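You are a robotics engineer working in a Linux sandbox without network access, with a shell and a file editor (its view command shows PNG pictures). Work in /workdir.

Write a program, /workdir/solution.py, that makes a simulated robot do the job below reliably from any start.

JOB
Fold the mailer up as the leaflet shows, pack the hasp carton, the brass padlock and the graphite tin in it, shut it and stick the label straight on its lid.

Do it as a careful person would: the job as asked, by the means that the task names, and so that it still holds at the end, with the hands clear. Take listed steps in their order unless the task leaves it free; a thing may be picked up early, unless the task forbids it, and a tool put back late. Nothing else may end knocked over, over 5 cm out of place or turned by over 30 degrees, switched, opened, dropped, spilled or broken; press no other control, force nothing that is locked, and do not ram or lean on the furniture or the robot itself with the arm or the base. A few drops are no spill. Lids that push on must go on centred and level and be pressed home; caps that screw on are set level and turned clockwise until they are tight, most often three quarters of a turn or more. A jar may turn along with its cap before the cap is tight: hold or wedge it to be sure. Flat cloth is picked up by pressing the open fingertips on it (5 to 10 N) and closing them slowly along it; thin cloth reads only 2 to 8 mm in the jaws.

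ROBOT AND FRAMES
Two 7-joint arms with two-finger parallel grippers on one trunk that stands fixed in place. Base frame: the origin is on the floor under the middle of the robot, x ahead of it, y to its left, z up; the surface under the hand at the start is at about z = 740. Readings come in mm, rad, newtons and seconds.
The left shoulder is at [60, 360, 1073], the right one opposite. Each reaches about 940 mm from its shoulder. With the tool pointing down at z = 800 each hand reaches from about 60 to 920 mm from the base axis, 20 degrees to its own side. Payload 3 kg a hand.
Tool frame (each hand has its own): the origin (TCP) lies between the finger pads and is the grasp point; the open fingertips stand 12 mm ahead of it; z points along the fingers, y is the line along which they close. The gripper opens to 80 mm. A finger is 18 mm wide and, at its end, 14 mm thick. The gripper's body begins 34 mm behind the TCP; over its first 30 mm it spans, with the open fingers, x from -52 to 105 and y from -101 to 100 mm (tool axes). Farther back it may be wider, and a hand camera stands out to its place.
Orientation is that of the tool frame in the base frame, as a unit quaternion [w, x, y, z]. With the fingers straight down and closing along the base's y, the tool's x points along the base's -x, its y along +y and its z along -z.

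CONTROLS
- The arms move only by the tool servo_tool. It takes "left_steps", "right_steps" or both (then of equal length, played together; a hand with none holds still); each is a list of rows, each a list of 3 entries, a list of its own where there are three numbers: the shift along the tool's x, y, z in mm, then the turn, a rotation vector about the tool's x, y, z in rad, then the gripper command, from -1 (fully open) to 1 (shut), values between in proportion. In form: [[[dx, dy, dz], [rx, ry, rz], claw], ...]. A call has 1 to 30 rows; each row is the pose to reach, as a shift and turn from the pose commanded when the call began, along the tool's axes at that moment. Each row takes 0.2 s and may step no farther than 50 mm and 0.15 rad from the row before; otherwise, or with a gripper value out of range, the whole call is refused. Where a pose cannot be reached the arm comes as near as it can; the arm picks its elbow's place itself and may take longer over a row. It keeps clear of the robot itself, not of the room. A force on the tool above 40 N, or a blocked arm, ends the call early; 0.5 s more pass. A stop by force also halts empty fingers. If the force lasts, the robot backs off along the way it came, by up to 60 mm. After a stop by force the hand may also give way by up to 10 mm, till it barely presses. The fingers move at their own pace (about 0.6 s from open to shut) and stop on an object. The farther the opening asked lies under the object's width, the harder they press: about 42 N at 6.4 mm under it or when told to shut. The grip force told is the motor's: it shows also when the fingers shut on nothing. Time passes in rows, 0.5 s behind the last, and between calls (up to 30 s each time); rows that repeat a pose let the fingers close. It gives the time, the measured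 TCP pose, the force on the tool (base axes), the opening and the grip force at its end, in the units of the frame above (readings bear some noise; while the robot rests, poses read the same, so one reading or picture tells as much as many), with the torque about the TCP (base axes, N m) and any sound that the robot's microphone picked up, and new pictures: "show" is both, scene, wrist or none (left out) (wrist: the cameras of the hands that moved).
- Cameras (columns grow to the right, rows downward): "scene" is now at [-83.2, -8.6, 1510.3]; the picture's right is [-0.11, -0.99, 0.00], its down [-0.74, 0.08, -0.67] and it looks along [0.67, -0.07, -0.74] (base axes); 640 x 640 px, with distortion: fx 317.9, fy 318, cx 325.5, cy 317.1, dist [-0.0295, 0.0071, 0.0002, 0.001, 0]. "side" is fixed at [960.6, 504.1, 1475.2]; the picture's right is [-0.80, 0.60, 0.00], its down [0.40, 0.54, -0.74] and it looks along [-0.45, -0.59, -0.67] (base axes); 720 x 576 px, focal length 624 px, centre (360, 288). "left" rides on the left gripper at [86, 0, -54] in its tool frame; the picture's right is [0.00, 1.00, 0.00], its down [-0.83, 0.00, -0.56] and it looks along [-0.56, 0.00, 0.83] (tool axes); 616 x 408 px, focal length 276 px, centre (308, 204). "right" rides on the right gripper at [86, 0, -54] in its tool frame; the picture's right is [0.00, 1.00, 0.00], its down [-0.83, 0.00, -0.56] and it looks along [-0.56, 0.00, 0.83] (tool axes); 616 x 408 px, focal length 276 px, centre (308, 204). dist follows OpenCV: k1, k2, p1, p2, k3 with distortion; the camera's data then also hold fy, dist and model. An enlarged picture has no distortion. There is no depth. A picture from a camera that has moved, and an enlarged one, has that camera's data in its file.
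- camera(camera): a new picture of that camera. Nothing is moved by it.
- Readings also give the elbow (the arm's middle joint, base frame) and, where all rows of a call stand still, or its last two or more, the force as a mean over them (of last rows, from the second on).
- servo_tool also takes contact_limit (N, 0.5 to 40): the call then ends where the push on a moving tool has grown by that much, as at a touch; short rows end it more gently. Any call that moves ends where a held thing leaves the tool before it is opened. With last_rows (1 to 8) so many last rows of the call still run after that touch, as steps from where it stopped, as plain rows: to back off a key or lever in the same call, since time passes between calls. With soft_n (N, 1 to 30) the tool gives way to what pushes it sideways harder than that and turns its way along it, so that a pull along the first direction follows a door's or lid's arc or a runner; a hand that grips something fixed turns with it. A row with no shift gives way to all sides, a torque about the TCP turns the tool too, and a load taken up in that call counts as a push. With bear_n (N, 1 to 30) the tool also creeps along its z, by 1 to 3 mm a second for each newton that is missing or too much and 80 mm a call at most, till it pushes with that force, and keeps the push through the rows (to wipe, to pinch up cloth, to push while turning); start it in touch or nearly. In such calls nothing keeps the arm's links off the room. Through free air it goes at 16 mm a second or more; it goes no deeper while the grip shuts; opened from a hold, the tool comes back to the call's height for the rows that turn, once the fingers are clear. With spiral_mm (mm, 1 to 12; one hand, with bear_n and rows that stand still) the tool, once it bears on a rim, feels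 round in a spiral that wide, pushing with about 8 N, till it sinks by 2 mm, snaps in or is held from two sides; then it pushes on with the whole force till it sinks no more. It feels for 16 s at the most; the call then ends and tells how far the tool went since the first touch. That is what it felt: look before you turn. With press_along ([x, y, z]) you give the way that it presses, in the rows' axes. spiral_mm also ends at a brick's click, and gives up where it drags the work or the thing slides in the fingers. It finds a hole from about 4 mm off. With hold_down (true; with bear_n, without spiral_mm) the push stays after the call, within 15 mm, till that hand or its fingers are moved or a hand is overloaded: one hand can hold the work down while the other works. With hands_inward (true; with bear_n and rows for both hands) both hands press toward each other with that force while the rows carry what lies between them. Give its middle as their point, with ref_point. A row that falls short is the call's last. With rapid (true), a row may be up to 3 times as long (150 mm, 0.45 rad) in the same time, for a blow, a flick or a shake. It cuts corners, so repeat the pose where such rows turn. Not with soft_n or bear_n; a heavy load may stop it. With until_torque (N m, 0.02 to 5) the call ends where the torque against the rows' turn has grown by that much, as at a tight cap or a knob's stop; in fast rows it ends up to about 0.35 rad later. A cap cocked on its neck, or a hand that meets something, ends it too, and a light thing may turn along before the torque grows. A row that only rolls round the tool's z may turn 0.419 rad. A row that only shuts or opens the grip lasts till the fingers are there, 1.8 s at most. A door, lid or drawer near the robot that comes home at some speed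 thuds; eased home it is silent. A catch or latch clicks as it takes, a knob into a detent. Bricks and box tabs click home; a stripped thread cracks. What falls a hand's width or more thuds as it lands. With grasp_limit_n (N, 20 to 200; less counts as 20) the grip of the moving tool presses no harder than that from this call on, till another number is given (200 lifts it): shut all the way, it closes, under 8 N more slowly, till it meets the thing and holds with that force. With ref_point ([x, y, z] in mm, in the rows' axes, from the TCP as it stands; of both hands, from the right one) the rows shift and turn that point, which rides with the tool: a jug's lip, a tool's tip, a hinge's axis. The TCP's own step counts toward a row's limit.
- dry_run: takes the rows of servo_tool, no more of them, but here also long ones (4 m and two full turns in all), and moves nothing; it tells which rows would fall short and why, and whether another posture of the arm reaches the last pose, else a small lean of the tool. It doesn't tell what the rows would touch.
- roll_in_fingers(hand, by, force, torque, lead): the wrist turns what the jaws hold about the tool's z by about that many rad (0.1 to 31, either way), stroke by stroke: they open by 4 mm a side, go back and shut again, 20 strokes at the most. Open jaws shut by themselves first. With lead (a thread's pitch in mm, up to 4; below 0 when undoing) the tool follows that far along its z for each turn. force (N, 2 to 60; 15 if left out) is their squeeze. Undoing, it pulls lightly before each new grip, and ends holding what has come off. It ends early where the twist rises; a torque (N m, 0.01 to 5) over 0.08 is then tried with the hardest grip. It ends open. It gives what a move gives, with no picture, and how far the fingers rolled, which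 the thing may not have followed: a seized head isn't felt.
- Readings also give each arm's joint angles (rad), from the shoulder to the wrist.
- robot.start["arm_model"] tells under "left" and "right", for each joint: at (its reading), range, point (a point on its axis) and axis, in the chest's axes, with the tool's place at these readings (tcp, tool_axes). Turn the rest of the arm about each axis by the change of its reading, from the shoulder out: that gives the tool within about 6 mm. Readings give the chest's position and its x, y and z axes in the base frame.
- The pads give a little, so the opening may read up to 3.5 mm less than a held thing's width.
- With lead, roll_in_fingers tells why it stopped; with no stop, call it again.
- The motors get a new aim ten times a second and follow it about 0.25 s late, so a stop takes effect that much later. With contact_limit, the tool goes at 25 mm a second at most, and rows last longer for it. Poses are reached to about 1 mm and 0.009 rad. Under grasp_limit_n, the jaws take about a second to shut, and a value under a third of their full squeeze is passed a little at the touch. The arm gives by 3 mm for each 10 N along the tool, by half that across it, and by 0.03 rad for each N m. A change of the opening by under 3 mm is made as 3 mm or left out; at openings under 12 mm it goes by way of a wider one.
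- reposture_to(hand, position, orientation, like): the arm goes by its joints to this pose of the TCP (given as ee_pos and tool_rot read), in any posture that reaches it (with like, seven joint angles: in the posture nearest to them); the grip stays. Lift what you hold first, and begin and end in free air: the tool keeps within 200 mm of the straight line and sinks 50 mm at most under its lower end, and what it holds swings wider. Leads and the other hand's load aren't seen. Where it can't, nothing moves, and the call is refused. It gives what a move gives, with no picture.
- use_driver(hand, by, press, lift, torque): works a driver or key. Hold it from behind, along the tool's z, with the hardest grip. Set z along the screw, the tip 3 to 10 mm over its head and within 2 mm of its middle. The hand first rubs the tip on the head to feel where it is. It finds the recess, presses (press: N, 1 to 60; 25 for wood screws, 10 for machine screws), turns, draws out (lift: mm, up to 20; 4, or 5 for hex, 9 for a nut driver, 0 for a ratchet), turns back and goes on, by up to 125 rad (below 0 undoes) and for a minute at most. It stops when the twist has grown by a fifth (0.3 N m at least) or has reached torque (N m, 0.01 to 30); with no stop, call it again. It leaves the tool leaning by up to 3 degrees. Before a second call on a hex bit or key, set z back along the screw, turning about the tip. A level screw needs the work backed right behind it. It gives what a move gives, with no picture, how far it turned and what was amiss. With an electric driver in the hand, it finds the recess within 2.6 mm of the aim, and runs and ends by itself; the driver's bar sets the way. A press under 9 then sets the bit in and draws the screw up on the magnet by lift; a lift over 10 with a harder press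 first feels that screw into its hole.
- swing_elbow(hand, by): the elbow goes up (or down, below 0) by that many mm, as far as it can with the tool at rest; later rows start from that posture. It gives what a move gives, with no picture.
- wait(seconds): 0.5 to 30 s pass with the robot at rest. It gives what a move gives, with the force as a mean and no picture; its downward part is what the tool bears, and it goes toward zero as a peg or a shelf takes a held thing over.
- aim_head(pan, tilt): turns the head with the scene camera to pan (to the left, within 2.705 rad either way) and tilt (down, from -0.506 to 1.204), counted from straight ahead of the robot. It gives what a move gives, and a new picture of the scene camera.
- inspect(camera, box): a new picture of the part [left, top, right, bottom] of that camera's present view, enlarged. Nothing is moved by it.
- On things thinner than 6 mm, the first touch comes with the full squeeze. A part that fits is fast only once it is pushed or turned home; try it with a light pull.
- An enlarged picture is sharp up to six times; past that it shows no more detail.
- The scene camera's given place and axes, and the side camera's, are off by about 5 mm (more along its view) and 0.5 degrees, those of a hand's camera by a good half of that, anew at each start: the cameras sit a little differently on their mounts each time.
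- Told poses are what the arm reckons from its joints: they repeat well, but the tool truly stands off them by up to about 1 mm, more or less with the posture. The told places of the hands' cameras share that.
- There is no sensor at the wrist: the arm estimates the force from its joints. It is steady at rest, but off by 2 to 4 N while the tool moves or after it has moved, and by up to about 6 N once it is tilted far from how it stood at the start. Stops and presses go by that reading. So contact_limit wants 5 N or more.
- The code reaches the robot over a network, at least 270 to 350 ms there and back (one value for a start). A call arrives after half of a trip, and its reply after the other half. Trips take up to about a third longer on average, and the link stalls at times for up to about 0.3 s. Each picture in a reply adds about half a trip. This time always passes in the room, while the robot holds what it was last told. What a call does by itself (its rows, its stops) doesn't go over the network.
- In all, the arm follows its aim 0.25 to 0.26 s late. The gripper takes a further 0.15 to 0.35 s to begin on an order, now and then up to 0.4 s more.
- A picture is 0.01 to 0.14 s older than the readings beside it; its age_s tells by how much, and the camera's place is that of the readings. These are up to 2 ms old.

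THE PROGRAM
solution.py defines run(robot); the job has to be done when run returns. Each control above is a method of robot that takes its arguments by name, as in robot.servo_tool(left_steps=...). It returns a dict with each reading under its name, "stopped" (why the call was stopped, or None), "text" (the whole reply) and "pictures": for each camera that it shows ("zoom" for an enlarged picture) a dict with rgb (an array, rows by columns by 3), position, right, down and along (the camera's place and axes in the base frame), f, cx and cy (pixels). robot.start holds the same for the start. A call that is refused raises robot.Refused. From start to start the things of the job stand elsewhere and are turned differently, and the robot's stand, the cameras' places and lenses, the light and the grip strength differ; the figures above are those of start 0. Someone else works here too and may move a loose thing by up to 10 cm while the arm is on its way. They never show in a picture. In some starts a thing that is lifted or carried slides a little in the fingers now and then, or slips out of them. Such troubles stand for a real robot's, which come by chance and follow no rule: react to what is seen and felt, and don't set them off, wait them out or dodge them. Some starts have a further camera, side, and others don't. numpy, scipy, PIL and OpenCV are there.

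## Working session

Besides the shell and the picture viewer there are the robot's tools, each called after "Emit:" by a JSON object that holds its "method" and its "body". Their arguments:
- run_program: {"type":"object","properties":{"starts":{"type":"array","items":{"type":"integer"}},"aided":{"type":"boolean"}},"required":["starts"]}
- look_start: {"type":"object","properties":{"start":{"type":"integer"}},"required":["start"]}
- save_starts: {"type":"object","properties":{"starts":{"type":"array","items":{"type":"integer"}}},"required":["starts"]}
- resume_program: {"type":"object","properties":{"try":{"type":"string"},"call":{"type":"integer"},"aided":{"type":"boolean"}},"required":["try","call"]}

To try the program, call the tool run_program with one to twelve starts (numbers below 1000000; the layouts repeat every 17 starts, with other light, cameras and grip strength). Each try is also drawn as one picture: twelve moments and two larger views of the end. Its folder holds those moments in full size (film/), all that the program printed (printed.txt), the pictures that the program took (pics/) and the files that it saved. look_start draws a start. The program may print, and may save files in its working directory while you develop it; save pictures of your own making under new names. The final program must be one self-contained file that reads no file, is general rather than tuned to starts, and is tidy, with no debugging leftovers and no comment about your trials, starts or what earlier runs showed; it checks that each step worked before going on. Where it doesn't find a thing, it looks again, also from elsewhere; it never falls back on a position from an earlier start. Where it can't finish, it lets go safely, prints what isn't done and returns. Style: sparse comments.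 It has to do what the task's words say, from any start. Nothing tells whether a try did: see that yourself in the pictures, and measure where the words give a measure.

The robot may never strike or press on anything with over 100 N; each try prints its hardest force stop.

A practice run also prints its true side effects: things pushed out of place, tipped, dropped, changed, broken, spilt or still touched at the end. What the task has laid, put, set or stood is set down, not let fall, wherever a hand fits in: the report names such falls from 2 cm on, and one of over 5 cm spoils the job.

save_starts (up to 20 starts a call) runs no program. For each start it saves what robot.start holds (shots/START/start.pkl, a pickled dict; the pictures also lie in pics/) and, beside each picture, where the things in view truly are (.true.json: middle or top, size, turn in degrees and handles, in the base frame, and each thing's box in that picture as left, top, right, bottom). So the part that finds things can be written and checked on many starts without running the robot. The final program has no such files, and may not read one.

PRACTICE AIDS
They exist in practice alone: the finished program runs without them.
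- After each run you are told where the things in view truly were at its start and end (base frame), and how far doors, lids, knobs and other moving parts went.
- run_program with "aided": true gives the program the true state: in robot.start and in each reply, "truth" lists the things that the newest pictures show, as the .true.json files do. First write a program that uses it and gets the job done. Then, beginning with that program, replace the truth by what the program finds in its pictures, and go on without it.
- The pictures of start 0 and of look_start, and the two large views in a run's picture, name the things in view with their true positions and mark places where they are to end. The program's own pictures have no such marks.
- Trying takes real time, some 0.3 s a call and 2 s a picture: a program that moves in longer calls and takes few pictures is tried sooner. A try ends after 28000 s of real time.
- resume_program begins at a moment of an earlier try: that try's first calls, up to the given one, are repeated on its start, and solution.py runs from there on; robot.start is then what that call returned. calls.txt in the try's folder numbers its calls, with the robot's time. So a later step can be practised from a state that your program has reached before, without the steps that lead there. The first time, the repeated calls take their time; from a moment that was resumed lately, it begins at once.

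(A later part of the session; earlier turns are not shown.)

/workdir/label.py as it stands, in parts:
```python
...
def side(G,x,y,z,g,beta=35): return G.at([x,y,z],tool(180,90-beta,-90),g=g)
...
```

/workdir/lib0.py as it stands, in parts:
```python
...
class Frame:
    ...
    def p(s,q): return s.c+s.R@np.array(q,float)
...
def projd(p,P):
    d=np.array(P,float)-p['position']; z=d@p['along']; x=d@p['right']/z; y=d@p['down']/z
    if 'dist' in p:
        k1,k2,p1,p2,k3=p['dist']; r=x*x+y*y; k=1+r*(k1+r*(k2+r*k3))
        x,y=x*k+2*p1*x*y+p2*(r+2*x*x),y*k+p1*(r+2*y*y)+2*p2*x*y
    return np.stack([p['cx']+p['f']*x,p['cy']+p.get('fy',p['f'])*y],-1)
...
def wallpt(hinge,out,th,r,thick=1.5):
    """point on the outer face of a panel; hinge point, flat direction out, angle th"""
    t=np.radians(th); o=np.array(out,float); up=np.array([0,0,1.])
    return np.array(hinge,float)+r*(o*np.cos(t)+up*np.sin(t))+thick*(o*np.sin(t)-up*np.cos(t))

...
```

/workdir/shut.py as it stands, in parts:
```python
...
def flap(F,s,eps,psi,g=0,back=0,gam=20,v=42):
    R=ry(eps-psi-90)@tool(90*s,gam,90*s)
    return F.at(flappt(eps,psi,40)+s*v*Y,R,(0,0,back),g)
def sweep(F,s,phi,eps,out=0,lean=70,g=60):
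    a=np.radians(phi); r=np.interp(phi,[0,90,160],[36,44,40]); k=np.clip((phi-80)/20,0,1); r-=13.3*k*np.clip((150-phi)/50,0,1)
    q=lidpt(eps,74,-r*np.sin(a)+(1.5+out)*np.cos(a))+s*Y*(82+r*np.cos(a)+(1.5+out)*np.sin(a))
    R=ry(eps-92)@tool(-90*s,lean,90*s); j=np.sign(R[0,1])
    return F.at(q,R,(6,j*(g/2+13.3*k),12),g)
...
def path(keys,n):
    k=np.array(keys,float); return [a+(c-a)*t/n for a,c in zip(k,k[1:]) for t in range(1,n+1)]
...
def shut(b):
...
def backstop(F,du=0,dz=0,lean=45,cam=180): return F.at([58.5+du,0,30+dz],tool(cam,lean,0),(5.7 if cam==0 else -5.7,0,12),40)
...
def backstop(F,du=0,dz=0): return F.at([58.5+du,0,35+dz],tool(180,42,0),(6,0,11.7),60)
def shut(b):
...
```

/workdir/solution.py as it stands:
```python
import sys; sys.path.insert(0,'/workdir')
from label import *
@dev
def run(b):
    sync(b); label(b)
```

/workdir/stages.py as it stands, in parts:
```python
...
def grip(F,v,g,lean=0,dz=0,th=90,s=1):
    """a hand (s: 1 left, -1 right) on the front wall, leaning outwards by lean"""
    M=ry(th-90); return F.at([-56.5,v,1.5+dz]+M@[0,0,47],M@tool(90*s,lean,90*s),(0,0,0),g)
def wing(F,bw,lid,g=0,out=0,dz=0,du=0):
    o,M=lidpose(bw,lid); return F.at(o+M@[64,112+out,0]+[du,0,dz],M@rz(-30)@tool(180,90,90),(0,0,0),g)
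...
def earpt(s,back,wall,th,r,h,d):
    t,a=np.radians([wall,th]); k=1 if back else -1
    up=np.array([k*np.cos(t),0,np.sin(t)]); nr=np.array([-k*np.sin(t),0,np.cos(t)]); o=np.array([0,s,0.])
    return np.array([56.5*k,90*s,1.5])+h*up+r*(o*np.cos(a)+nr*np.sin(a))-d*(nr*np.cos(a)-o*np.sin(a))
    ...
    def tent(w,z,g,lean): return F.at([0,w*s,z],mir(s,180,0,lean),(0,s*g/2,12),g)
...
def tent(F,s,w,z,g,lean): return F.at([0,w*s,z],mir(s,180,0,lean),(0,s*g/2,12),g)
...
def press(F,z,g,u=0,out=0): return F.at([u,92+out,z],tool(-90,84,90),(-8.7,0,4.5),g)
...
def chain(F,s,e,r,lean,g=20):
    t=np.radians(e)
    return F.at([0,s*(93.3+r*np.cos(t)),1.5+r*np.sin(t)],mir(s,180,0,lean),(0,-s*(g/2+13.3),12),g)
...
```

View /workdir/tmp/a.png

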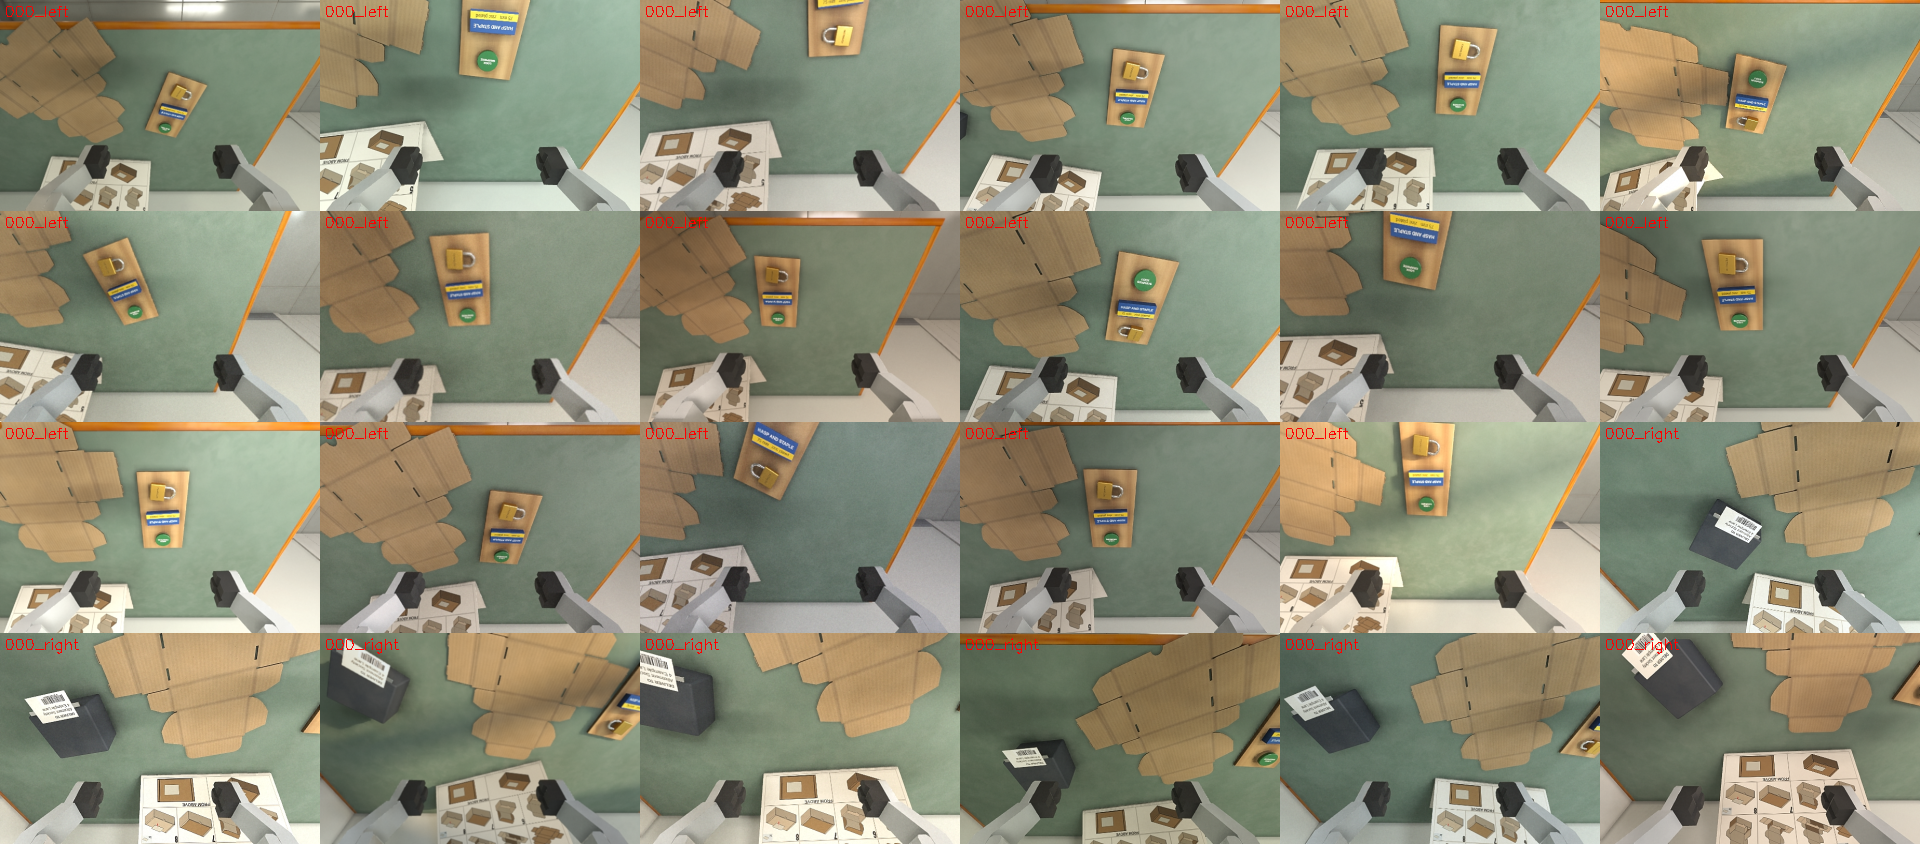

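```bash
cd /workdir && python3 - <<'E'
import pickle,numpy as np
S=pickle.load(open('/workdir/shots/3/start.pkl','rb'))
for h in('left','right'): print(h,S['arm_model'][h]['range'])
print(S['chest axes'],S['chest position'])
for i in range(17):
    S=pickle.load(open(f'/workdir/shots/{i}/start.pkl','rb')); print(i,S['chest position'],end='; ')
E
for r in 046 048 049 054; do echo == $r; ./lg $r | sed -E 's/ (BW|FW|[LR](BE|FE|IW|OW|WT))=[0-9]+//g' | grep -a -E 'swing|SHORT|stopped' | cut -c1-170; done; grep -a -h -m3 -i 'width' runs/061_start16/pics/*.json | head -3
```

```text
left [[-2.86234, 2.86234], [-1.72788, 1.72788], [-2.86234, 2.86234], [0.10472, 3.03687], [-2.86234, 2.86234], [-0.57596, 3.12414], [-3.64774, 2.07694]]
right [[-2.86234, 2.86234], [-1.72788, 1.72788], [-2.86234, 2.86234], [0.10472, 3.03687], [-2.86234, 2.86234], [-0.57596, 3.12414], [-3.64774, 2.07694]]
[[1.0, 0.0004, 0.0], [-0.0004, 1.0, 0.0], [0.0, 0.0, 1.0]] [-0.0, 0.1, 1073.2]
0 [0.2, 0.1, 1073.1]; 1 [-0.1, 0.1, 1073.0]; 2 [0.0, -0.1, 1073.0]; 3 [-0.0, 0.1, 1073.2]; 4 [-0.1, 0.0, 1072.9]; 5 [-0.1, 0.0, 1072.9]; 6 [0.1, -0.2, 1073.2]; 7 [0.0, -0.0, 1072.9]; 8 [-0.1, 0.1, 1073.2]; 9 [-0.0, -0.1, 1073.0]; 10 [0.1, -0.0, 1073.0]; 11 [-0.0, 0.0, 1072.8]; 12 [0.1, 0.0, 1073.0]; 13 [0.0, 0.2, 1073.0]; 14 [-0.2, 0.1, 1073.1]; 15 [0.2, -0.0, 1073.1]; 16 [-0.0, 0.0, 1073.1]; == 046
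 swing left margin 0.61 like [-0.27, 0.28, 0.36, 2.43, 1.55, 1.36, 0.46] got [-0.253, 0.272, 0.335, 2.426, 1.548, 1.363, 0.459] off [ 0.2 0.3 -0.2] 3.2s 
 stopped: stopped in row 3 (right hand): the held thing left the tool; the commanded pose is now the measured one
 stopped: stopped in row 4 (right hand): the held thing left the tool; the commanded pose is now the measured one
 stopped: stopped in row 6 (right hand): the force on the tool changed by as much as was asked; the commanded pose now l
 swing left margin 0.60 like [0.38, -0.09, 0.12, 2.34, 0.32, 0.8, 0.29] got [0.312, -0.089, 0.19, 2.339, 0.321, 0.799, 0.286] off [ 0.2 -0. -0.4] 2.7s 
 stopped: stopped in row 3 (left hand): the held thing left the tool; the commanded pose is now the measured one
 stopped: stopped in row 3 (left hand): the held thing left the tool; the commanded pose is now the measured one
 stopped: stopped in row 4 (left hand): the force on the tool changed by as much as was asked; the commanded pose now li
 SHORT left row 22 (row 22: the arm would meet the other arm; short by 28 mm and 0.052 rad)
== 048
 stopped: stopped in row 5 (left hand): the force on the tool changed by as much as was asked; the commanded pose now li
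 swing left margin 0.26 like [0.08, 0.58, 0.5, 1.5, 0.21, 1.23, -1.07] got [0.099, 0.581, 0.475, 1.489, 0.225, 1.237, -1.077] off [ 0.2 -0.4 0.7] 2.3s 
 stopped: stopped in row 3 (left hand): the held thing left the tool; the commanded pose is now the measured one
 stopped: stopped in row 3 (left hand): the held thing left the tool; the commanded pose is now the measured one
 swing left margin 0.86 like [-0.2, 0.53, 0.36, 2.06, 1.25, 1.19, 1.11] got [-0.183, 0.524, 0.339, 2.063, 1.257, 1.194, 1.11] off [-0.1 0.5 -0.1] 4.7s 
 swing right margin 0.52 like [1.39, -0.11, -0.98, 2.52, 0.41, 0.21, -1.64] got [1.344, -0.106, -0.935, 2.513, 0.431, 0.22, -1.651] off [ 0.1 -0. 0.2] 3.2s 
 swing right margin 0.76 like [-0.39, 0.53, 0.19, 2.02, 1.03, 1.44, 1.06] got [-0.368, 0.525, 0.176, 2.018, 1.037, 1.452, 1.061] off [-0.4 -0.4 0.7] 5.9s 
 swing left margin 0.68 like [0.26, 0.17, 0.38, 2.26, 0.01, 0.21, -1.03] got [0.257, 0.173, 0.386, 2.255, -0.009, 0.209, -1.014] off [-0.1 -0.6 -0.1] 4.0s 
 SHORT right row 11 (row 11: joint 7 at its end (1 is at the shoulder); short by 8 mm and 0.157 rad)
== 049
 stopped: stopped in row 5 (left hand): the force on the tool changed by as much as was asked; the commanded pose now li
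 swing left margin 0.26 like [0.08, 0.58, 0.5, 1.5, 0.21, 1.23, -1.07] got [0.089, 0.581, 0.487, 1.497, 0.218, 1.225, -1.079] off [ 0.3 -0.3 -0.7] 2.4s 
 swing left margin 0.86 like [-0.2, 0.52, 0.36, 2.07, 1.25, 1.19, 1.1] got [-0.188, 0.522, 0.34, 2.068, 1.262, 1.197, 1.094] off [-0.3 -0.2 -0.1] 4.7s 
 swing right margin 0.51 like [1.42, -0.12, -1.01, 2.52, 0.38, 0.2, -1.61] got [1.395, -0.113, -0.983, 2.519, 0.424, 0.204, -1.648] off [ 0.3 -0.3 -0.2] 2.6s 
 swing right margin 0.75 like [-0.39, 0.51, 0.2, 2.04, 1.04, 1.43, 1.04] got [-0.379, 0.515, 0.194, 2.037, 1.045, 1.433, 1.035] off [-0. 0.9 -0.1] 5.8s 
 swing left margin 0.68 like [0.19, 0.16, 0.45, 2.27, -0.01, 0.2, -1.01] got [0.178, 0.161, 0.463, 2.276, -0.019, 0.197, -1.005] off [-0.5 -0.3 0.7] 3.9s 
== 054
 swing right margin 0.51 like [-0.07, 0.52, 0.06, 1.54, -0.04, 1.74, -3.14] got [-0.091, 0.522, 0.089, 1.539, -0.044, 1.745, -3.136] off [0.2 0. 0.1] 8.1s 
```

```bash
cd /workdir && ./lg 046 | cut -c1-200 | tail -52; tail -n +1 runs/046_start16/solution.py | head -30
```

```text
[19] tent(98, 26, 18, -12) [499, -85, 741] -90 0 BW=89 LBE=86 LFE=86 LLW=-1 LOW=1 LWT=1 RBE=90 RFE=90 RIW=87 ROW=90 RWT=79 FL [ 4.7 -1.9 8.5] FR [-3.5 2.5 8.2] w 50.2 20.8 t216
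 stopped: stopped in row 3 (right hand): the held thing left the tool; the commanded pose is now the measured one
[20] tent(98, 27, 14, -10) [499, -84, 742] -90 0 BW=89 LBE=86 LFE=86 LLW=-1 LWT=1 RBE=90 RFE=90 RIW=109 ROW=90 RWT=71 FL [ 2. -1. 4.9] FR [-0.9 0.3 -0.7] w 50.2 11.9 t218
 heard: click, click
 stopped: stopped in row 4 (right hand): the held thing left the tool; the commanded pose is now the measured one
[21] tent(95.5, 22, 11, 0) [498, -83, 741] -90 0 BW=89 LBE=85 LFE=87 LLW=-1 LWT=1 RBE=90 RFE=90 RIW=99 ROW=90 RWT=80 FL [ 2.1 -1. 3.4] FR [-1.2 -0.3 -0.4] w 50.2 13.5 t220
 stopped: stopped in row 6 (right hand): the force on the tool changed by as much as was asked; the commanded pose now l
[22] palm [498, -83, 741] -90 0 BW=89 LBE=85 LFE=86 LLW=-1 LWT=1 RBE=90 RFE=90 RIW=90 ROW=90 RWT=89 FL [ 2. -1.6 3.6] FR [-0.5 -0.2 -1. ] w 50.2 10.9 t222
[ 0.6 -89.3 27. ]
[23] open [498, -83, 741] -90 0 BW=89 LBE=86 LFE=85 LLW=-1 LOW=1 LWT=1 RBE=90 RFE=90 RIW=90 ROW=90 RWT=89 FL [ 1.6 -0.7 3. ] FR [-0.9 -0.2 -0.6] w 50.2 24.1 t224
MARK lock 23
[25] held [499, -84, 742] -90 0 FW=90 LBE=81 LFE=82 LLW=-1 LOW=1 LWT=1 RBE=90 RFE=90 RIW=90 ROW=90 RWT=89 FL [ 2.5 -2.4 2.6] FR [-1. 0.5 0.5] w 50.2 2.6 t230
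 swing left margin 0.60 like [0.38, -0.09, 0.12, 2.34, 0.32, 0.8, 0.29] got [0.312, -0.089, 0.19, 2.339, 0.321, 0.799, 0.286] off [ 0.2 -0. -0.4] 2.7s 
[29] rolled [498, -98, 802] -91 26 BW=89 FW=90 LFE=82 LIW=1 LWT=1 L=-19 RBE=90 RFE=90 RIW=90 ROW=90 RWT=89 FL [1.4 0.2 0.5] FR [-0.7 0.2 0. ] w 50.2 2.6
[30] under [498, -98, 802] -91 26 BW=89 FW=90 LIW=1 LWT=1 RBE=90 RFE=90 RIW=90 ROW=90 RWT=89 FL [ 1.1 -2.2 -0.9] FR [-0.2 0.1 -0.7] w 20.1 2.6 t239
[31] up [498, -84, 742] -90 0 FW=90 LBE=90 LFE=90 LIW=5 LOW=90 LWT=6 RFE=90 RIW=90 ROW=90 RWT=89 FL [ 0.3 1. -0.5] FR [-1.1 -0.5 1.1] w 20.1 2.6 t244
[32] roof [499, -84, 742] -90 0 FW=90 LBE=90 LFE=90 LIW=14 LOW=90 LWT=46 RFE=90 RIW=90 ROW=90 RWT=89 FL [0.4 0.8 1.7] FR [-0.5 0.1 -1.4] w 50.2 2.6 t246
[33] roof [498, -85, 742] -90 0 FW=90 LBE=90 LFE=90 LIW=12 LOW=90 LWT=56 RFE=90 RIW=90 ROW=90 RWT=89 FL [2.3 0.6 2.4] FR [-0.1 -1.2 -1.7] w 49.8 2.6 t247
[34] roof [498, -84, 742] -90 0 FW=90 LBE=90 LFE=90 LIW=11 LOW=90 LWT=81 RFE=90 RIW=90 ROW=90 RWT=89 FL [1.3 0.2 1.2] FR [-0.1 -0.1 -1.1] w 50.2 2.6 t249
[35] roof [498, -84, 742] -90 0 FW=90 LBE=90 LFE=90 LIW=21 LOW=90 LWT=99 RFE=90 RIW=90 ROW=90 RWT=89 FL [0.4 0. 2.7] FR [ 0.4 -0.5 -1. ] w 42.2 2.6 t251
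[36] tent(95.5, 27, 32, 0) [498, -84, 742] -90 0 FW=90 LBE=90 LFE=90 LIW=50 LOW=90 LWT=98 RFE=90 RIW=90 ROW=90 RWT=89 FL [0.1 0. 2.7] FR [-0.4 -1. -0.8] w 30 2.6 t254
[37] tent(97, 26, 24, -10) [498, -84, 742] -90 0 FW=90 LBE=90 LFE=90 LIW=60 LOW=90 LWT=98 RFE=90 RIW=90 ROW=90 RWT=89 FL [-1.8 0.4 7. ] FR [ 0. 1.4 -1.4] w 25.7 2.6 t256
[38] tent(98, 26, 18, -12) [498, -83, 742] -90 0 FW=90 LBE=90 LFE=90 LIW=84 LOW=90 LWT=81 RFE=90 RIW=90 ROW=90 RWT=89 FL [-1.1 -2. 6.4] FR [ 2. 2.4 -2.1] w 21.4 2.6 t258
 stopped: stopped in row 3 (left hand): the held thing left the tool; the commanded pose is now the measured one
[39] tent(98, 27, 14, -10) [498, -84, 742] -90 0 FW=90 LBE=90 LFE=90 LIW=100 LOW=90 LWT=79 RFE=90 RIW=90 ROW=90 RWT=89 FL [-0.8 0. -0.5] FR [-0.3 0.9 0.1] w 15.2 2.6 t260
 heard: click, click
 stopped: stopped in row 3 (left hand): the held thing left the tool; the commanded pose is now the measured one
[40] tent(95.5, 22, 11, 0) [498, -85, 742] -90 0 FW=90 LBE=90 LFE=90 LIW=101 LOW=90 LWT=80 RFE=90 RIW=90 ROW=90 RWT=89 FL [ 1. -0.2 0.5] FR [-0.1 -0.2 -0.1] w 9.2 2.6 t262
 stopped: stopped in row 4 (left hand): the force on the tool changed by as much as was asked; the commanded pose now li
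[41] palm [498, -85, 742] -90 0 FW=90 LBE=90 LFE=90 LIW=101 LOW=90 LWT=80 RFE=90 RIW=90 ROW=90 RWT=89 FL [ 0.9 -1.4 1.2] FR [-0.4 -1.7 -1.1] w 9.2 2.6 t263
[ 0.5 88.6 38.9]
[42] open [498, -85, 742] -90 0 FW=90 LBE=90 LFE=90 LIW=99 LOW=90 LWT=80 RFE=90 RIW=90 ROW=90 RWT=89 FL [ 2.3 0.8 -0.9] FR [ 0.5 -0.4 0.3] w 24.4 2.6 t264
MARK lockL 42
[44] tray [498, -85, 741] -90 0 LBE=90 LFE=90 LIW=99 LOW=90 LWT=80 L=-19 RFE=90 RWT=89 FL [ 0.9 -0.4 -0.4] FR [-0.4 0.2 -1. ] w 30.4 29.7 t268
MARK tray 44
hasp carton 35.3 20.3
 heard: thud
[52] put [356, -120, 69] -66 103 FL [ 1.5 0.4 -0.9] FR [ 0.2 -0.3 0.2] w 35.3 29.7 t282
35.3
[54] left it [328, -133, 80] -66 123 FL [ 1. -1.2 -0.2] FR [-0.4 0.3 -0.2] w 40.3 29.7 t286
[ 6. -47. 8.] 0 0
{'name': 'brass padlock', 'centre': [613, 232, 757], 'size': [40, 62, 16], 'yaw': 12, 'tilt': 0, 'foot_top_z': [749, 765]}
brass padlock 39.6 42.7
[60] put [328, -133, 80] -66 123 FL [ 0.9 1.1 -1.5] FR [-1. -0.6 -0.9] w 39.6 29.7 t299
39.6
 heard: thud, thud
[62] left it [280, -255, 80] -85 123 FL [-0.1 1.1 -1.3] FR [-0.8 -0.2 -0.4] w 43.6 29.7 t303
[ -65.3 -171.2 -720. ] -79 90
graphite tin 42.2 42.8
 SHORT left row 22 (row 22: the arm would meet the other arm; short by 28 mm and 0.052 rad)
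[68] ABORT [280, -255, 80] -85 123 FL [ 1.1 0.1 -1.5] FR [-1.7 -1. -0.2] w 42.2 29.7 t317
total calls: 136 317.0 s servo_tool
import sys; sys.path.insert(0,'/workdir')
from stages import *
@dev
def run(b):
    sync(b); F=Frame([501,-84],0); hv=72
    side2(b,F,-1,hv); relax(b,F); F=tframe(b); clamp0(b,F,hv); F=tframe(b)
    b.move(left=[press(F,z,g,u) for z,g,u in((59,80,3),(57.5,72,2),(56,63,1),(54.5,54,0),(53,50,0)) for i in(0,1,2)],step=4); look(b,'clamp',('side',)); F=tframe(b)
    b.move(right=[chain(F,-1,*k) for k in RAISE],step=15); state(b,'raised')
    roof2(b,F,-1); lock3(b,F,-1); mark(b,'lock')
    if b.T[f"mailer right inner wall"]["now"]<85: return
    F=tframe(b); b.move(right=[tent(F,-1,105,80,30,0),grip(F,-72,40,0,50,s=-1),grip(F,-72,40,s=-1)]); b.move(right=[grip(F,-72,0,s=-1)]); state(b,'held')
    b.move(left=[press(F,80,50),press(F,100,50,0,50),press(F,220,50,0,120)])
    swing(b,'left',[chain(rolled(F,26),1,40,190,40),chain(rolled(F,26),1,-9,116,60),tent(F,1,95.5,24,10,0)])
    F=lift(b,1,-72); side2(b,F,1,72); roof2(b,F,1); lock3(b,F,1); mark(b,'lockL')
    b.move(right=[grip(F,-72,30,s=-1)]*2); b.move(right=[grip(F,-72,30,0,50,s=-1),grip(F,-250,30,0,150,s=-1)],left=[tent(F,1,105,90,30,0),tent(F,1,200,200,30,0)]); state(b,'tray'); mark(b,'tray')
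    b.zoom('scene',F.p([0,0,30]),130,'t2')
    if b.T[f"mailer left inner wall"]["now"]<85: return
    pack(b,tframe(b)); mark(b,'packed'); b.move(left=[tent(F,1,200,200,30,0)]); b.zoom('scene',F.p([0,0,30]),130,'t3')
```

```bash
cd /workdir && python3 - <<'E'
import sys; sys.path.insert(0,'/workdir')
from lib0 import *
ims=[]
for i in (6,14,12,9,1,13):
    S=pickle.load(open(f'shots/{i}/start.pkl','rb')); p=S['pictures']['scene']
    xs=np.arange(1400,0,-4.); ys=np.arange(1100,-1300,-4.); P=np.stack(np.broadcast_arrays(xs[:,None],ys[None],740.),-1)
    q=projd(p,P).astype(np.float32); im=cv2.remap(p['rgb'][:,:,::-1].copy(),q[...,0],q[...,1],cv2.INTER_LINEAR)
    for y in range(-1200,1100,200): cv2.line(im,((1100-y)//4,0),((1100-y)//4,8),(0,0,255)); cv2.putText(im,str(y//100),((1100-y)//4-8,20),0,.4,(0,0,255))
    for x in range(200,1400,200): cv2.putText(im,str(x//100),(0,(1400-x)//4+4),0,.4,(0,0,255))
    ims.append(im)
cv2.imwrite('tmp/a.png',np.vstack([np.hstack(ims[k:k+3]) for k in (0,3)]))
E
```

```text
(no output)
```

View /workdir/tmp/a.png

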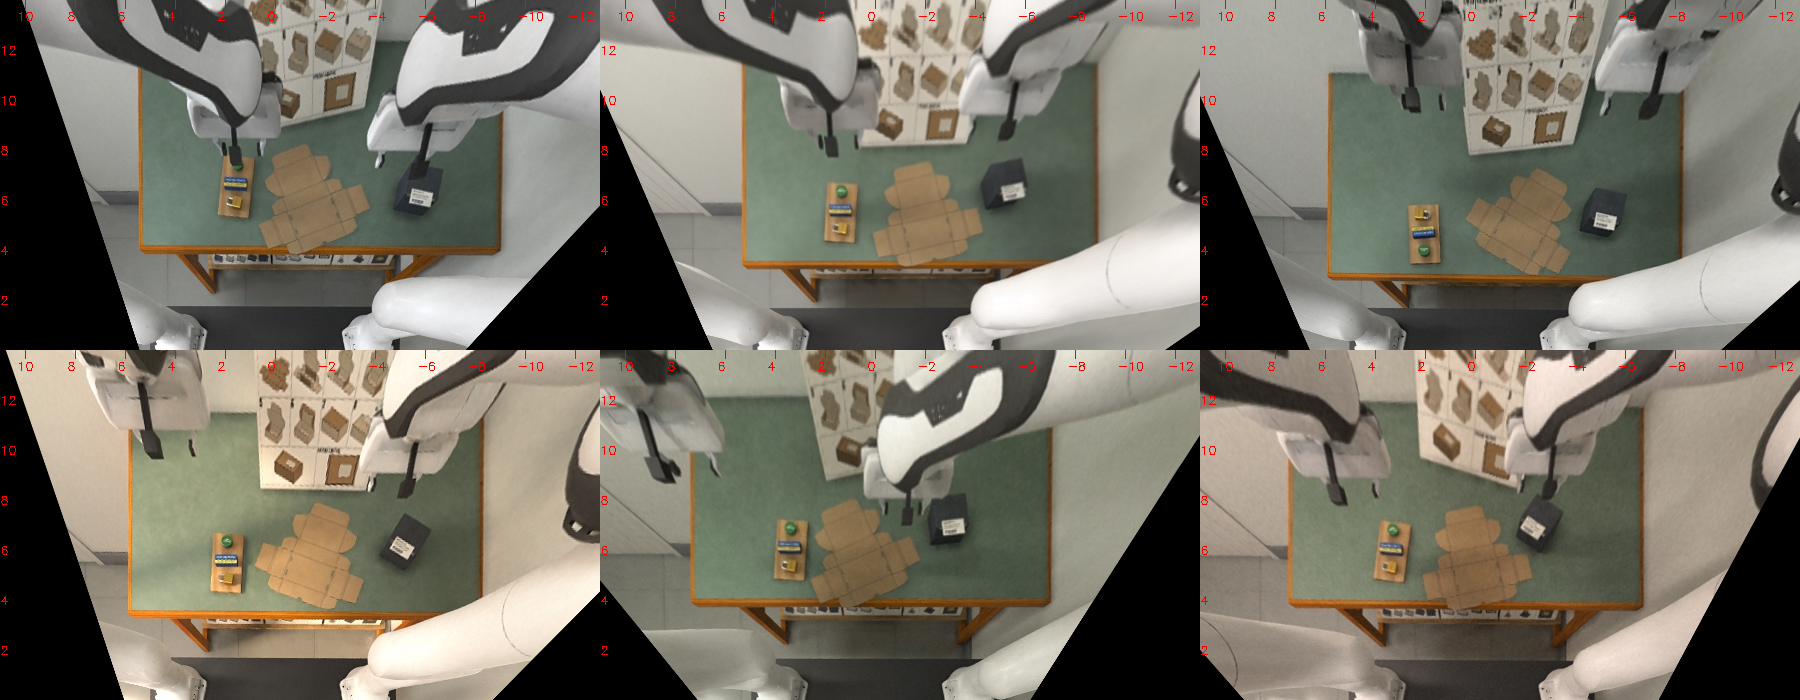

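```bash
mkdir -p /workdir/src && cd /workdir/src && cat > a_base.py <<'E'
"""Folds a mailer box, packs three things into it, shuts it and sticks a label on its lid.

Lengths are in mm and angles in degrees. The mailer's frame stands on the table under the middle
of its bottom, with u towards the lid's hinge and v to the left. A side is +1 (left) or -1 (right).
"""
from collections import namedtuple

import cv2
import numpy as np
from scipy.spatial import cKDTree
from scipy.spatial.transform import Rotation

TABLE = 740.0
LEFT, RIGHT = 1, -1
SIDES = (LEFT, RIGHT)
NAME = {LEFT: 'left', RIGHT: 'right'}
X, Y, Z = np.eye(3)
norm = np.linalg.norm


class Trouble(Exception):
    """A step did not work."""


# ---------------------------------------------------------------- geometry

def sind(a):
    return np.sin(np.radians(a))


def cosd(a):
    return np.cos(np.radians(a))


def unit(v):
    return v / norm(v, axis=-1, keepdims=True)


def turn(v):
    """The rotation by a rotation vector in degrees."""
    return Rotation.from_rotvec(np.radians(v)).as_matrix()


def rotvec(R):
    return Rotation.from_matrix(R).as_rotvec()


def tool(camera, lean=0, towards=0):
    """Fingers down, the camera on the side of one azimuth, the hand leaning towards another."""
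    return turn(lean * (cosd(towards) * Y - sind(towards) * X)) @ turn(camera * Z) @ np.diag([1.0, -1, -1])


def between(keys, parts):
    """The keys after the first, each way between two of them cut into parts."""
    keys = np.array(keys, float)
    return [a + (b - a) * (i + 1) / parts for a, b in zip(keys, keys[1:]) for i in range(parts)]


class Pose(namedtuple('Pose', 'p R gap')):
    def shifted(self, by):
        return self._replace(p=self.p + by)

    def opened(self, gap):
        return self._replace(gap=gap)


class Frame:
    def __init__(self, origin, axes):
        self.origin, self.axes = np.array(origin, float), axes

    @classmethod
    def flat(cls, place, yaw):
        return cls([place[0], place[1], TABLE], turn(yaw * Z))

    @property
    def yaw(self):
        return np.degrees(np.arctan2(self.axes[1, 0], self.axes[0, 0]))

    def point(self, q):
        return self.origin + np.asarray(q, float) @ self.axes.T

    def local(self, p):
        return (np.asarray(p, float) - self.origin) @ self.axes

    def pose(self, q, R, gap, tip=(0, 0, 12)):
        """The pose that puts the tool's point tip at q."""
        R = self.axes @ R
        return Pose(self.point(q) - R @ np.asarray(tip, float), R, gap)

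    def moved(self, by, yaw=0):
        return Frame(self.point(by), self.axes @ turn(yaw * Z))

    def towards(self, other, part):
        by = np.degrees(rotvec(other.axes @ self.axes.T))
        return Frame(self.origin + part * (other.origin - self.origin), turn(part * by) @ self.axes)

    def rolled(self, angle):
        """Tipped about a line on the table; a positive angle lifts the left side."""
        pivot, R = -140 * np.sign(angle) * Y, turn(angle * X)
        return Frame(self.point(pivot - R @ pivot), self.axes @ R)

    def distance(self, other):
        corners = [(u, v, 30) for u in (-56, 56) for v in (-93, 93)]
        return norm(self.point(corners) - other.point(corners), axis=1).max()


# ---------------------------------------------------------------- arms

class Chain:
    """The kinematics of one arm."""

    def __init__(self, model, chest):
        self.zero = np.array(model['at'])
        self.low, self.high = np.array(model['range']).T
        self.points = np.array(model['point']) + chest
        self.axes = unit(np.array(model['axis']))
        self.tcp, self.tool = np.array(model['tcp']) + chest, np.array(model['tool_axes']).T

    def forward(self, q):
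        R, t, points, axes = np.eye(3), np.zeros(3), [], []
        turns = Rotation.from_rotvec(self.axes * (q - self.zero)[:, None]).as_matrix()
        for p, a, Q in zip(self.points, self.axes, turns):
            points.append(R @ p + t)
            axes.append(R @ a)
            t, R = t + R @ (p - Q @ p), R @ Q
        return R @ self.tcp + t, R @ self.tool, np.array(points), np.array(axes)

    def solve(self, pose, q, rounds=40):
        """Joint angles for a pose, and how far they keep from their ends."""
        for i in range(rounds):
            p, R, points, axes = self.forward(q)
            error = np.r_[(pose.p - p) / 300, rotvec(pose.R @ R.T)]
            if i > 10 and error @ error < 1e-5:
                break
            J = np.c_[np.cross(axes, p - points) / 300, axes].T
            inverse = J.T @ np.linalg.inv(J @ J.T + 2e-3 * np.eye(6))
            pull = -0.3 * ((2 * q - self.low - self.high) / (self.high - self.low)) ** 5
            pull[2] -= 0.05 * q[2]
            step = inverse @ error + (pull - inverse @ J @ pull) * (i < rounds - 10)
            q = np.clip(q + step * min(1, 0.35 / np.abs(step).max()), self.low, self.high)
        return q, np.minimum(q - self.low, self.high - q).min() - 5 * norm(error)

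    def posture(self, way):
        """The posture for a way's first pose from which the whole way is best in reach."""
        best = (-np.inf, None)
        for twist in (0, -1.5, 1.5):
            for roll in (-2.8, -1.0, 1.0):
                first, least = self.solve(way[0], np.array([0, 0.3, 0, 2.0, twist, 0.9, roll]), 60)
                q, cost = first, 0.12 * abs(first[4])
                for pose in way[1:]:
                    if min(least, 0.5) - cost < best[0]:
                        break
                    q, margin = self.solve(pose, q)
                    least = min(least, margin)
                best = max(best, (min(least, 0.5) - cost, first), key=lambda b: b[0])
        return best


class Arms:
    """Moves both hands through poses given in the base frame."""

    def __init__(self, robot):
        self.robot, self.readings, self.clicks = robot, robot.start, 0
        chest = np.array(robot.start['chest position'])
        self.chains = {s: Chain(robot.start['arm_model'][NAME[s]], chest) for s in SIDES}
        self.aim = {s: self.pose(s) for s in SIDES}

    def call(self, name, **arguments):
        try:
            reply = getattr(self.robot, name)(**arguments)
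        except self.robot.Refused as reason:
            raise Trouble(f'{name} was refused: {reason}')
        if 'left_ee_pos' in reply:
            self.readings = reply
        self.clicks += sum(line.count('click') for line in reply['text'].split('\n') if line.startswith('heard'))
        return reply

    def wait(self, seconds):
        self.call('wait', seconds=seconds)

    def width(self, s):
        return self.readings[NAME[s] + '_gripper_width']

    def force(self, s):
        return np.array(self.readings[NAME[s] + '_ft_force'])

    def pose(self, s):
        w, x, y, z = self.readings[NAME[s] + '_tool_rot']
        R = Rotation.from_quat([x, y, z, w]).as_matrix()
        return Pose(np.array(self.readings[NAME[s] + '_ee_pos']), R, min(80, self.width(s)))

    def rows(self, s, way, step):
        rows, last = [], self.aim[s]
        for pose in way:
            by = np.degrees(rotvec(last.R.T @ pose.R))
            n = int(max(1, np.ceil(norm(pose.p - last.p) / step - 1e-6), np.ceil(norm(by) / 8)))
            rows += [Pose(last.p + (pose.p - last.p) * k, last.R @ turn(by * k), pose.gap)
                     for k in np.arange(1, n + 1) / n]
            last = pose
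        return rows

    def move(self, ways, step=35, carrying=False, **options):
        """Plays the hands' ways together. False where a touch or the loss of a load ended them early."""
        plan = {s: self.rows(s, way, step) for s, way in ways.items()}
        count = max(map(len, plan.values()))
        plan = {s: rows + rows[-1:] * (count - len(rows)) for s, rows in plan.items()}
        done = 0
        while done < count:
            steps = {}
            for s, rows in plan.items():
                p, R, _ = self.aim[s]
                steps[NAME[s] + '_steps'] = [[((row.p - p) @ R).tolist(), rotvec(R.T @ row.R).tolist(),
                                              float(1 - row.gap / 40)] for row in rows[done:done + 30]]
            reply = self.call('servo_tool', **steps, **options)
            stopped = reply['stopped']
            done = min(count, done + (int(stopped.split('row ')[1].split()[0].strip(':,')) if stopped else 30))
            for s, rows in plan.items():
                wanted, reached = rows[done - 1], self.pose(s).opened(rows[done - 1].gap)
                short = any(key.startswith(NAME[s] + ' hand out of reach') for key in reply)
                self.aim[s] = reached if short or stopped else wanted
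                if short and not stopped and norm(reached.p - wanted.p) > 12:
                    raise Trouble(f'the {NAME[s]} hand fell short of a pose')
            if stopped and 'held thing' in stopped and not carrying:
                return self.move({s: rows[done:] or rows[-1:] for s, rows in plan.items()}, step, **options)
            if stopped and ('held thing' in stopped or 'as much as was asked' in stopped):
                return False
            if stopped:
                raise Trouble(stopped)
        return True

    def set_gap(self, s, gap, **options):
        self.move({s: [self.aim[s].opened(gap)] * 3}, **options)

    def swing(self, s, way):
        """Goes by the joints to a way's first pose, in a posture that suits the rest of it."""
        x, y, z, w = Rotation.from_matrix(way[0].R).as_quat()
        reply = self.call('reposture_to', hand=NAME[s], position=way[0].p.tolist(), orientation=[w, x, y, z],
                          like=self.chains[s].posture(way)[1].tolist())
        self.aim[s] = self.pose(s).opened(self.aim[s].gap)
        if reply['stopped']:
            raise Trouble(reply['stopped'])


# ---------------------------------------------------------------- the mailer's shape

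def mirrored(half):
    return half + [(a, -b) for a, b in half[::-1]]


EAR = [(0, 3.3), (48, 3.8), (52, 8), (52, 41.3), (27.5, 55), (0, 56.3)]
WING = [(0, 2.3), (7.5, 3.6), (16, 7.2), (24.5, 14), (32.7, 24), (41, 35), (49, 48), (49, 85), (0, 101.5)]
FLAP = mirrored([(0, 77.5), (32, 77.5), (42, 73.5), (49, 64.5), (51, 54)])
FOLDS = ['front', 'back', 'lid', 'flap'] + [(name, s) for s in SIDES for name in (
    'front ear', 'back ear', 'wing', 'outer', 'top', 'inner')]


def panels(shape):
    """For the fold angles in shape: each panel's corners on both faces, and its axes."""
    found = []

    def add(angle, hinge, out, along, inner, outline):
        out, inner = out * cosd(angle) + inner * sind(angle), inner * cosd(angle) - out * sind(angle)
        middle = hinge + np.array(outline) @ [out, along]
        found.append((np.r_[middle + 1.5 * inner, middle - 1.5 * inner], np.c_[out, along, inner]))
        return hinge, out, inner

    add(0, 1.5 * Z, X, Y, Z, mirrored([(-56.5, 93.3), (56.5, 93.3)]))
    front = add(shape['front'], 1.5 * Z - 56.5 * X, -X, Y, Z, mirrored([(0, 90), (58.3, 90)]))
    back = add(shape['back'], 1.5 * Z + 56.5 * X, X, Y, Z, mirrored([(0, 90), (57.9, 90)]))
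    lid = add(shape['lid'], back[0] + 57.9 * back[1], back[1], Y, back[2], mirrored([(0, 82), (109.4, 82)]))
    add(shape['flap'], lid[0] + 109.4 * lid[1], lid[1], Y, lid[2], FLAP)
    for s in SIDES:
        for name, (hinge, out, inner), half, outline in (
                ('front ear', front, 90, EAR), ('back ear', back, 90, EAR), ('wing', lid, 82, WING)):
            add(shape[name, s], hinge + half * s * Y, s * Y, out, inner, outline)
        hinge, out, inner = 1.5 * Z + 93.3 * s * Y, s * Y, Z
        for name, length, near, far in (('outer', 57.9, 58, 58.2), ('top', 7, 54, 54), ('inner', 56.6, 54, 51)):
            hinge, out, inner = add(shape[name, s], hinge, out, X, inner, mirrored([(0, near), (length, far)]))
            hinge = hinge + length * out
    return found


# ---------------------------------------------------------------- poses of the hands on the mailer

def sided(s, camera, back, out):
    """The tool on side s, leaning back and outwards; the camera's azimuth as on the right side."""
    return tool(-s * camera, np.hypot(back, out), np.degrees(np.arctan2(s * out, back)))


def behind_side(F, s, u, z):
    """Shut fingers at the edge of a flat side wall. The right hand leans away from the label feeder."""
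    return F.pose([u, 167 * s, z], tool(90 * s, 25 * (s == RIGHT), 90), 0, (-5.7 * (s == RIGHT), 0, 12))


def on_bottom(F, z):
    return F.pose([25, -10, z], tool(180, 40, 0), 80, (-7, 0, 11))


def under_front(F, u, z, v=32):
    return F.pose([u, v, z], tool(0, 35, 180), 80, (8.7, 46.6, 12))


def against_front(F, angle):
    return under_front(F, -56.5 - 48 * cosd(angle) - 1.5 * sind(angle), 1.5 + 48 * sind(angle) - 1.5 * cosd(angle))


def on_front(F, s, v, gap, wall=90, up=0, lean=0):
    M = turn((wall - 90) * Y)
    return F.pose([-56.5, v, 1.5 + up] + 47 * M @ Z, M @ tool(90 * s, lean, 90 * s), gap, (0, 0, 0))


def on_wing(F, back, lid, gap, out=0, du=0):
    M = turn(-lid * Y)
    hinge = np.array([56.5 + 57.9 * cosd(back) + du, 0, 1.5 + 57.9 * sind(back)])
    return F.pose(hinge + M @ [64, 112 + out, 0], M @ turn(-30 * Z) @ tool(180, 90, 90), gap, (0, 0, 0))


def ear_point(s, end, wall, angle, radius, height, off):
    up, inner = end * cosd(wall) * X + sind(wall) * Z, cosd(wall) * Z - end * sind(wall) * X
    out = s * Y
    return (np.array([56.5 * end, 90 * s, 1.5]) + height * up + radius * (out * cosd(angle) + inner * sind(angle))
            - off * (inner * cosd(angle) - out * sind(angle)))


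def at_back_ear(F, s, angle, off=None, up=0, radius=42):
    k = angle / 150
    off = np.interp(angle, [0, 40, 150], [19, 12, 12.5]) if off is None else off
    return F.pose(ear_point(s, 1, 80 + 4 * k, angle, radius, 34 + up, off),
                  sided(s, 217 - 60 * k, -2 - 14 * k, 46 - 27 * k), 0, (0, -6.6 * s, 6))


def at_front_ear(F, s, angle, off=13, up=0):
    return F.pose(ear_point(s, -1, 90, angle, 40, 35 + up, off), sided(s, 140, 4, 8), 80, (0, -46.6 * s, 6))


def under_side(F, s, angle, radius, lean, gap=20):
    return F.pose([0, s * (93.3 + radius * cosd(angle)), 1.5 + radius * sind(angle)],
                  sided(s, 180, 0, lean), gap, (0, -s * (gap / 2 + 13.3), 12))


def astride_side(F, s, v, z, gap, lean):
    """The outer finger's inner edge at v and z, the other finger inside the box."""
    return F.pose([0, s * v, z], sided(s, 180, 0, lean), gap, (0, s * gap / 2, 12))


def over_ears(F, z, gap, u=0, out=0):
    return F.pose([u, 92 + out, z], tool(-90, 84, 90), gap, (-8.7, 0, 4.5))


def ray(angle):
    return sind(angle) * Z - cosd(angle) * X


def lid_point(lift, along, out=0):
    """A point of the lid, which stands lift degrees above shut."""
    return np.array([56.5, 0, 59.4]) + along * ray(lift) + out * ray(lift + 90)


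def flap_point(lift, flap, along, out=0):
    return lid_point(lift, 109.4) + along * ray(lift - flap) + out * ray(lift - flap + 90)


def on_flap(F, s, lift, flap, gap, back=0):
    R = turn((lift - flap - 90) * Y) @ tool(90 * s, 20, 90 * s)
    return F.pose(flap_point(lift, flap, 40) + 42 * s * Y, R, gap, (0, 0, back))


def behind_wing(F, s, lift, angle, off=0):
    k = np.clip((angle - 80) / 20, 0, 1)
    radius = np.interp(angle, [0, 90, 160], [36, 44, 40]) - 13.3 * k * np.clip((150 - angle) / 50, 0, 1)
    q = (lid_point(lift, 74, (1.5 + off) * cosd(angle) - radius * sind(angle))
         + s * Y * (82 + radius * cosd(angle) + (1.5 + off) * sind(angle)))
    R = turn((lift - 92) * Y) @ tool(-90 * s, 70, 90 * s)
    return F.pose(q, R, 60, (6, np.sign(R[0, 1]) * (30 + 13.3 * k), 12))


def over_corner(F, lift, flap, lean=None, off=0):
    """The front finger on the flap and, unless a lean is given, the back finger on the lid."""
    q = flap_point(lift, flap, 30, 1.5 + off)
    if lean is None:
        lean = lift + np.degrees(np.arcsin((q - lid_point(lift, 0, 1.5)) @ ray(lift + 90) / 40))
    R = turn(lean * Y) @ tool(90)
    k = np.clip((lift - flap - lean) / 15 + 0.5, 0, 1)
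    return F.pose(q, R, 40, (0, -np.sign(R[0, 1]) * (20 + 13.3 * k), 12))


def behind_box(F, du=0, dz=0, dv=0):
    return F.pose([59 + du, dv, 46 + dz], tool(0, 38, 0), 50, (-6, 0, 11.7))


def at_label(L, y, z, gap):
    """The right hand at the near right corner of a label whose frame is L."""
    return L.pose([-17.5, y, z], tool(180, 55, -90), gap)


def on_label(L, x, z, y=26):
    return L.pose([x, y, z], tool(90, 35, 90), 0, (6, 0, 11.7))
E
python3 - <<'E'
import sys; sys.path.insert(0,'/workdir'); sys.path.insert(0,'/workdir/src')
import a_base as N, label as O, numpy as np
F=N.Frame.flat([400,20],10); G=O.Frame([400,20],10)
def c(n,a,b): print(n,np.abs(a.p-b[0]).max().round(3),np.abs(a.R-b[1]).max().round(4),a.gap,b[2])
c('front',N.on_front(F.rolled(20),-1,60,0,80,5,-10),O.grip(O.rolled(G,20),60,0,-10,5,80,-1))
c('wing',N.on_wing(F,40,30,0,3,-2),O.wing(G,40,30,0,3,0,-2))
c('chain',N.under_side(F,-1,40,100,30),O.chain(G,-1,40,100,30))
c('tent',N.astride_side(F,1,96,40,30,10),O.tent(G,1,96,40,30,10))
c('press',N.over_ears(F,55,60,2,4),O.press(G,55,60,2,4))
c('flap',N.on_flap(F,-1,120,40,0,5),O.flap(G,-1,120,40,0,5))
c('sweep',N.behind_wing(F,-1,118,120,5),O.sweep(G,-1,120,118,5))
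c('vee',N.over_corner(F,38,80),O.vee(G,38,80,40)); c('vee',N.over_corner(F,100,50,8,12),O.vee(G,100,50,40,8,gap=12))
c('stop',N.behind_box(F,3,4,5),O.backstop(G,3,4,5))
print(np.abs(N.ear_point(1,-1,80,40,40,35,13)-O.earpt(1,0,80,40,40,35,13)).max(),np.abs(N.ear_point(-1,1,80,40,40,35,13)-O.earpt(-1,1,80,40,40,35,13)).max())
c('fw',N.against_front(F,70),G.at(O.wallpt([-56.5,32,1.5],[-1,0,0],70,48),O.tool(0,35,180),(8.7,46.6,12)))
E
grep -a -h -o "stopped in row[^;]*" ../runs/0[2-6]*/log.txt | sed -E 's/row [0-9]+/row N/; s/at [0-9]+ N/at X N/' | cut -c1-100 | sort | uniq -c; grep -a -h "stopped:" ../runs/0[2-6]*/log.txt | grep -v "stopped in row" | cut -c1-120 | sort | uniq -c | head
```

```text
front 0.0 0.0 0 0
wing 0.0 0.0 0 0
chain 0.0 0.0 20 20
tent 0.0 0.0 30 30
press 0.0 0.0 60 60
flap 0.0 0.0 0 0
sweep 0.0 0.0 60 60
vee 0.0 0.0 40 40
vee 0.0 0.0 40 40
stop 0.0 0.0 50 50
0.0 0.0
fw 0.0 0.0 80 None
     10 stopped in row N (left hand): the force on the tool changed by as much as was asked
      2 stopped in row N (left hand): the force on the tool passed its limit at X N (the readings are from a
      4 stopped in row N (left hand): the held thing left the tool
      1 stopped in row N (right hand): the force on the tool changed by as much as was asked
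     11 stopped in row N (right hand): the force on the tool passed its limit at X N (the readings are from 
     12 stopped in row N (right hand): the held thing left the tool
```

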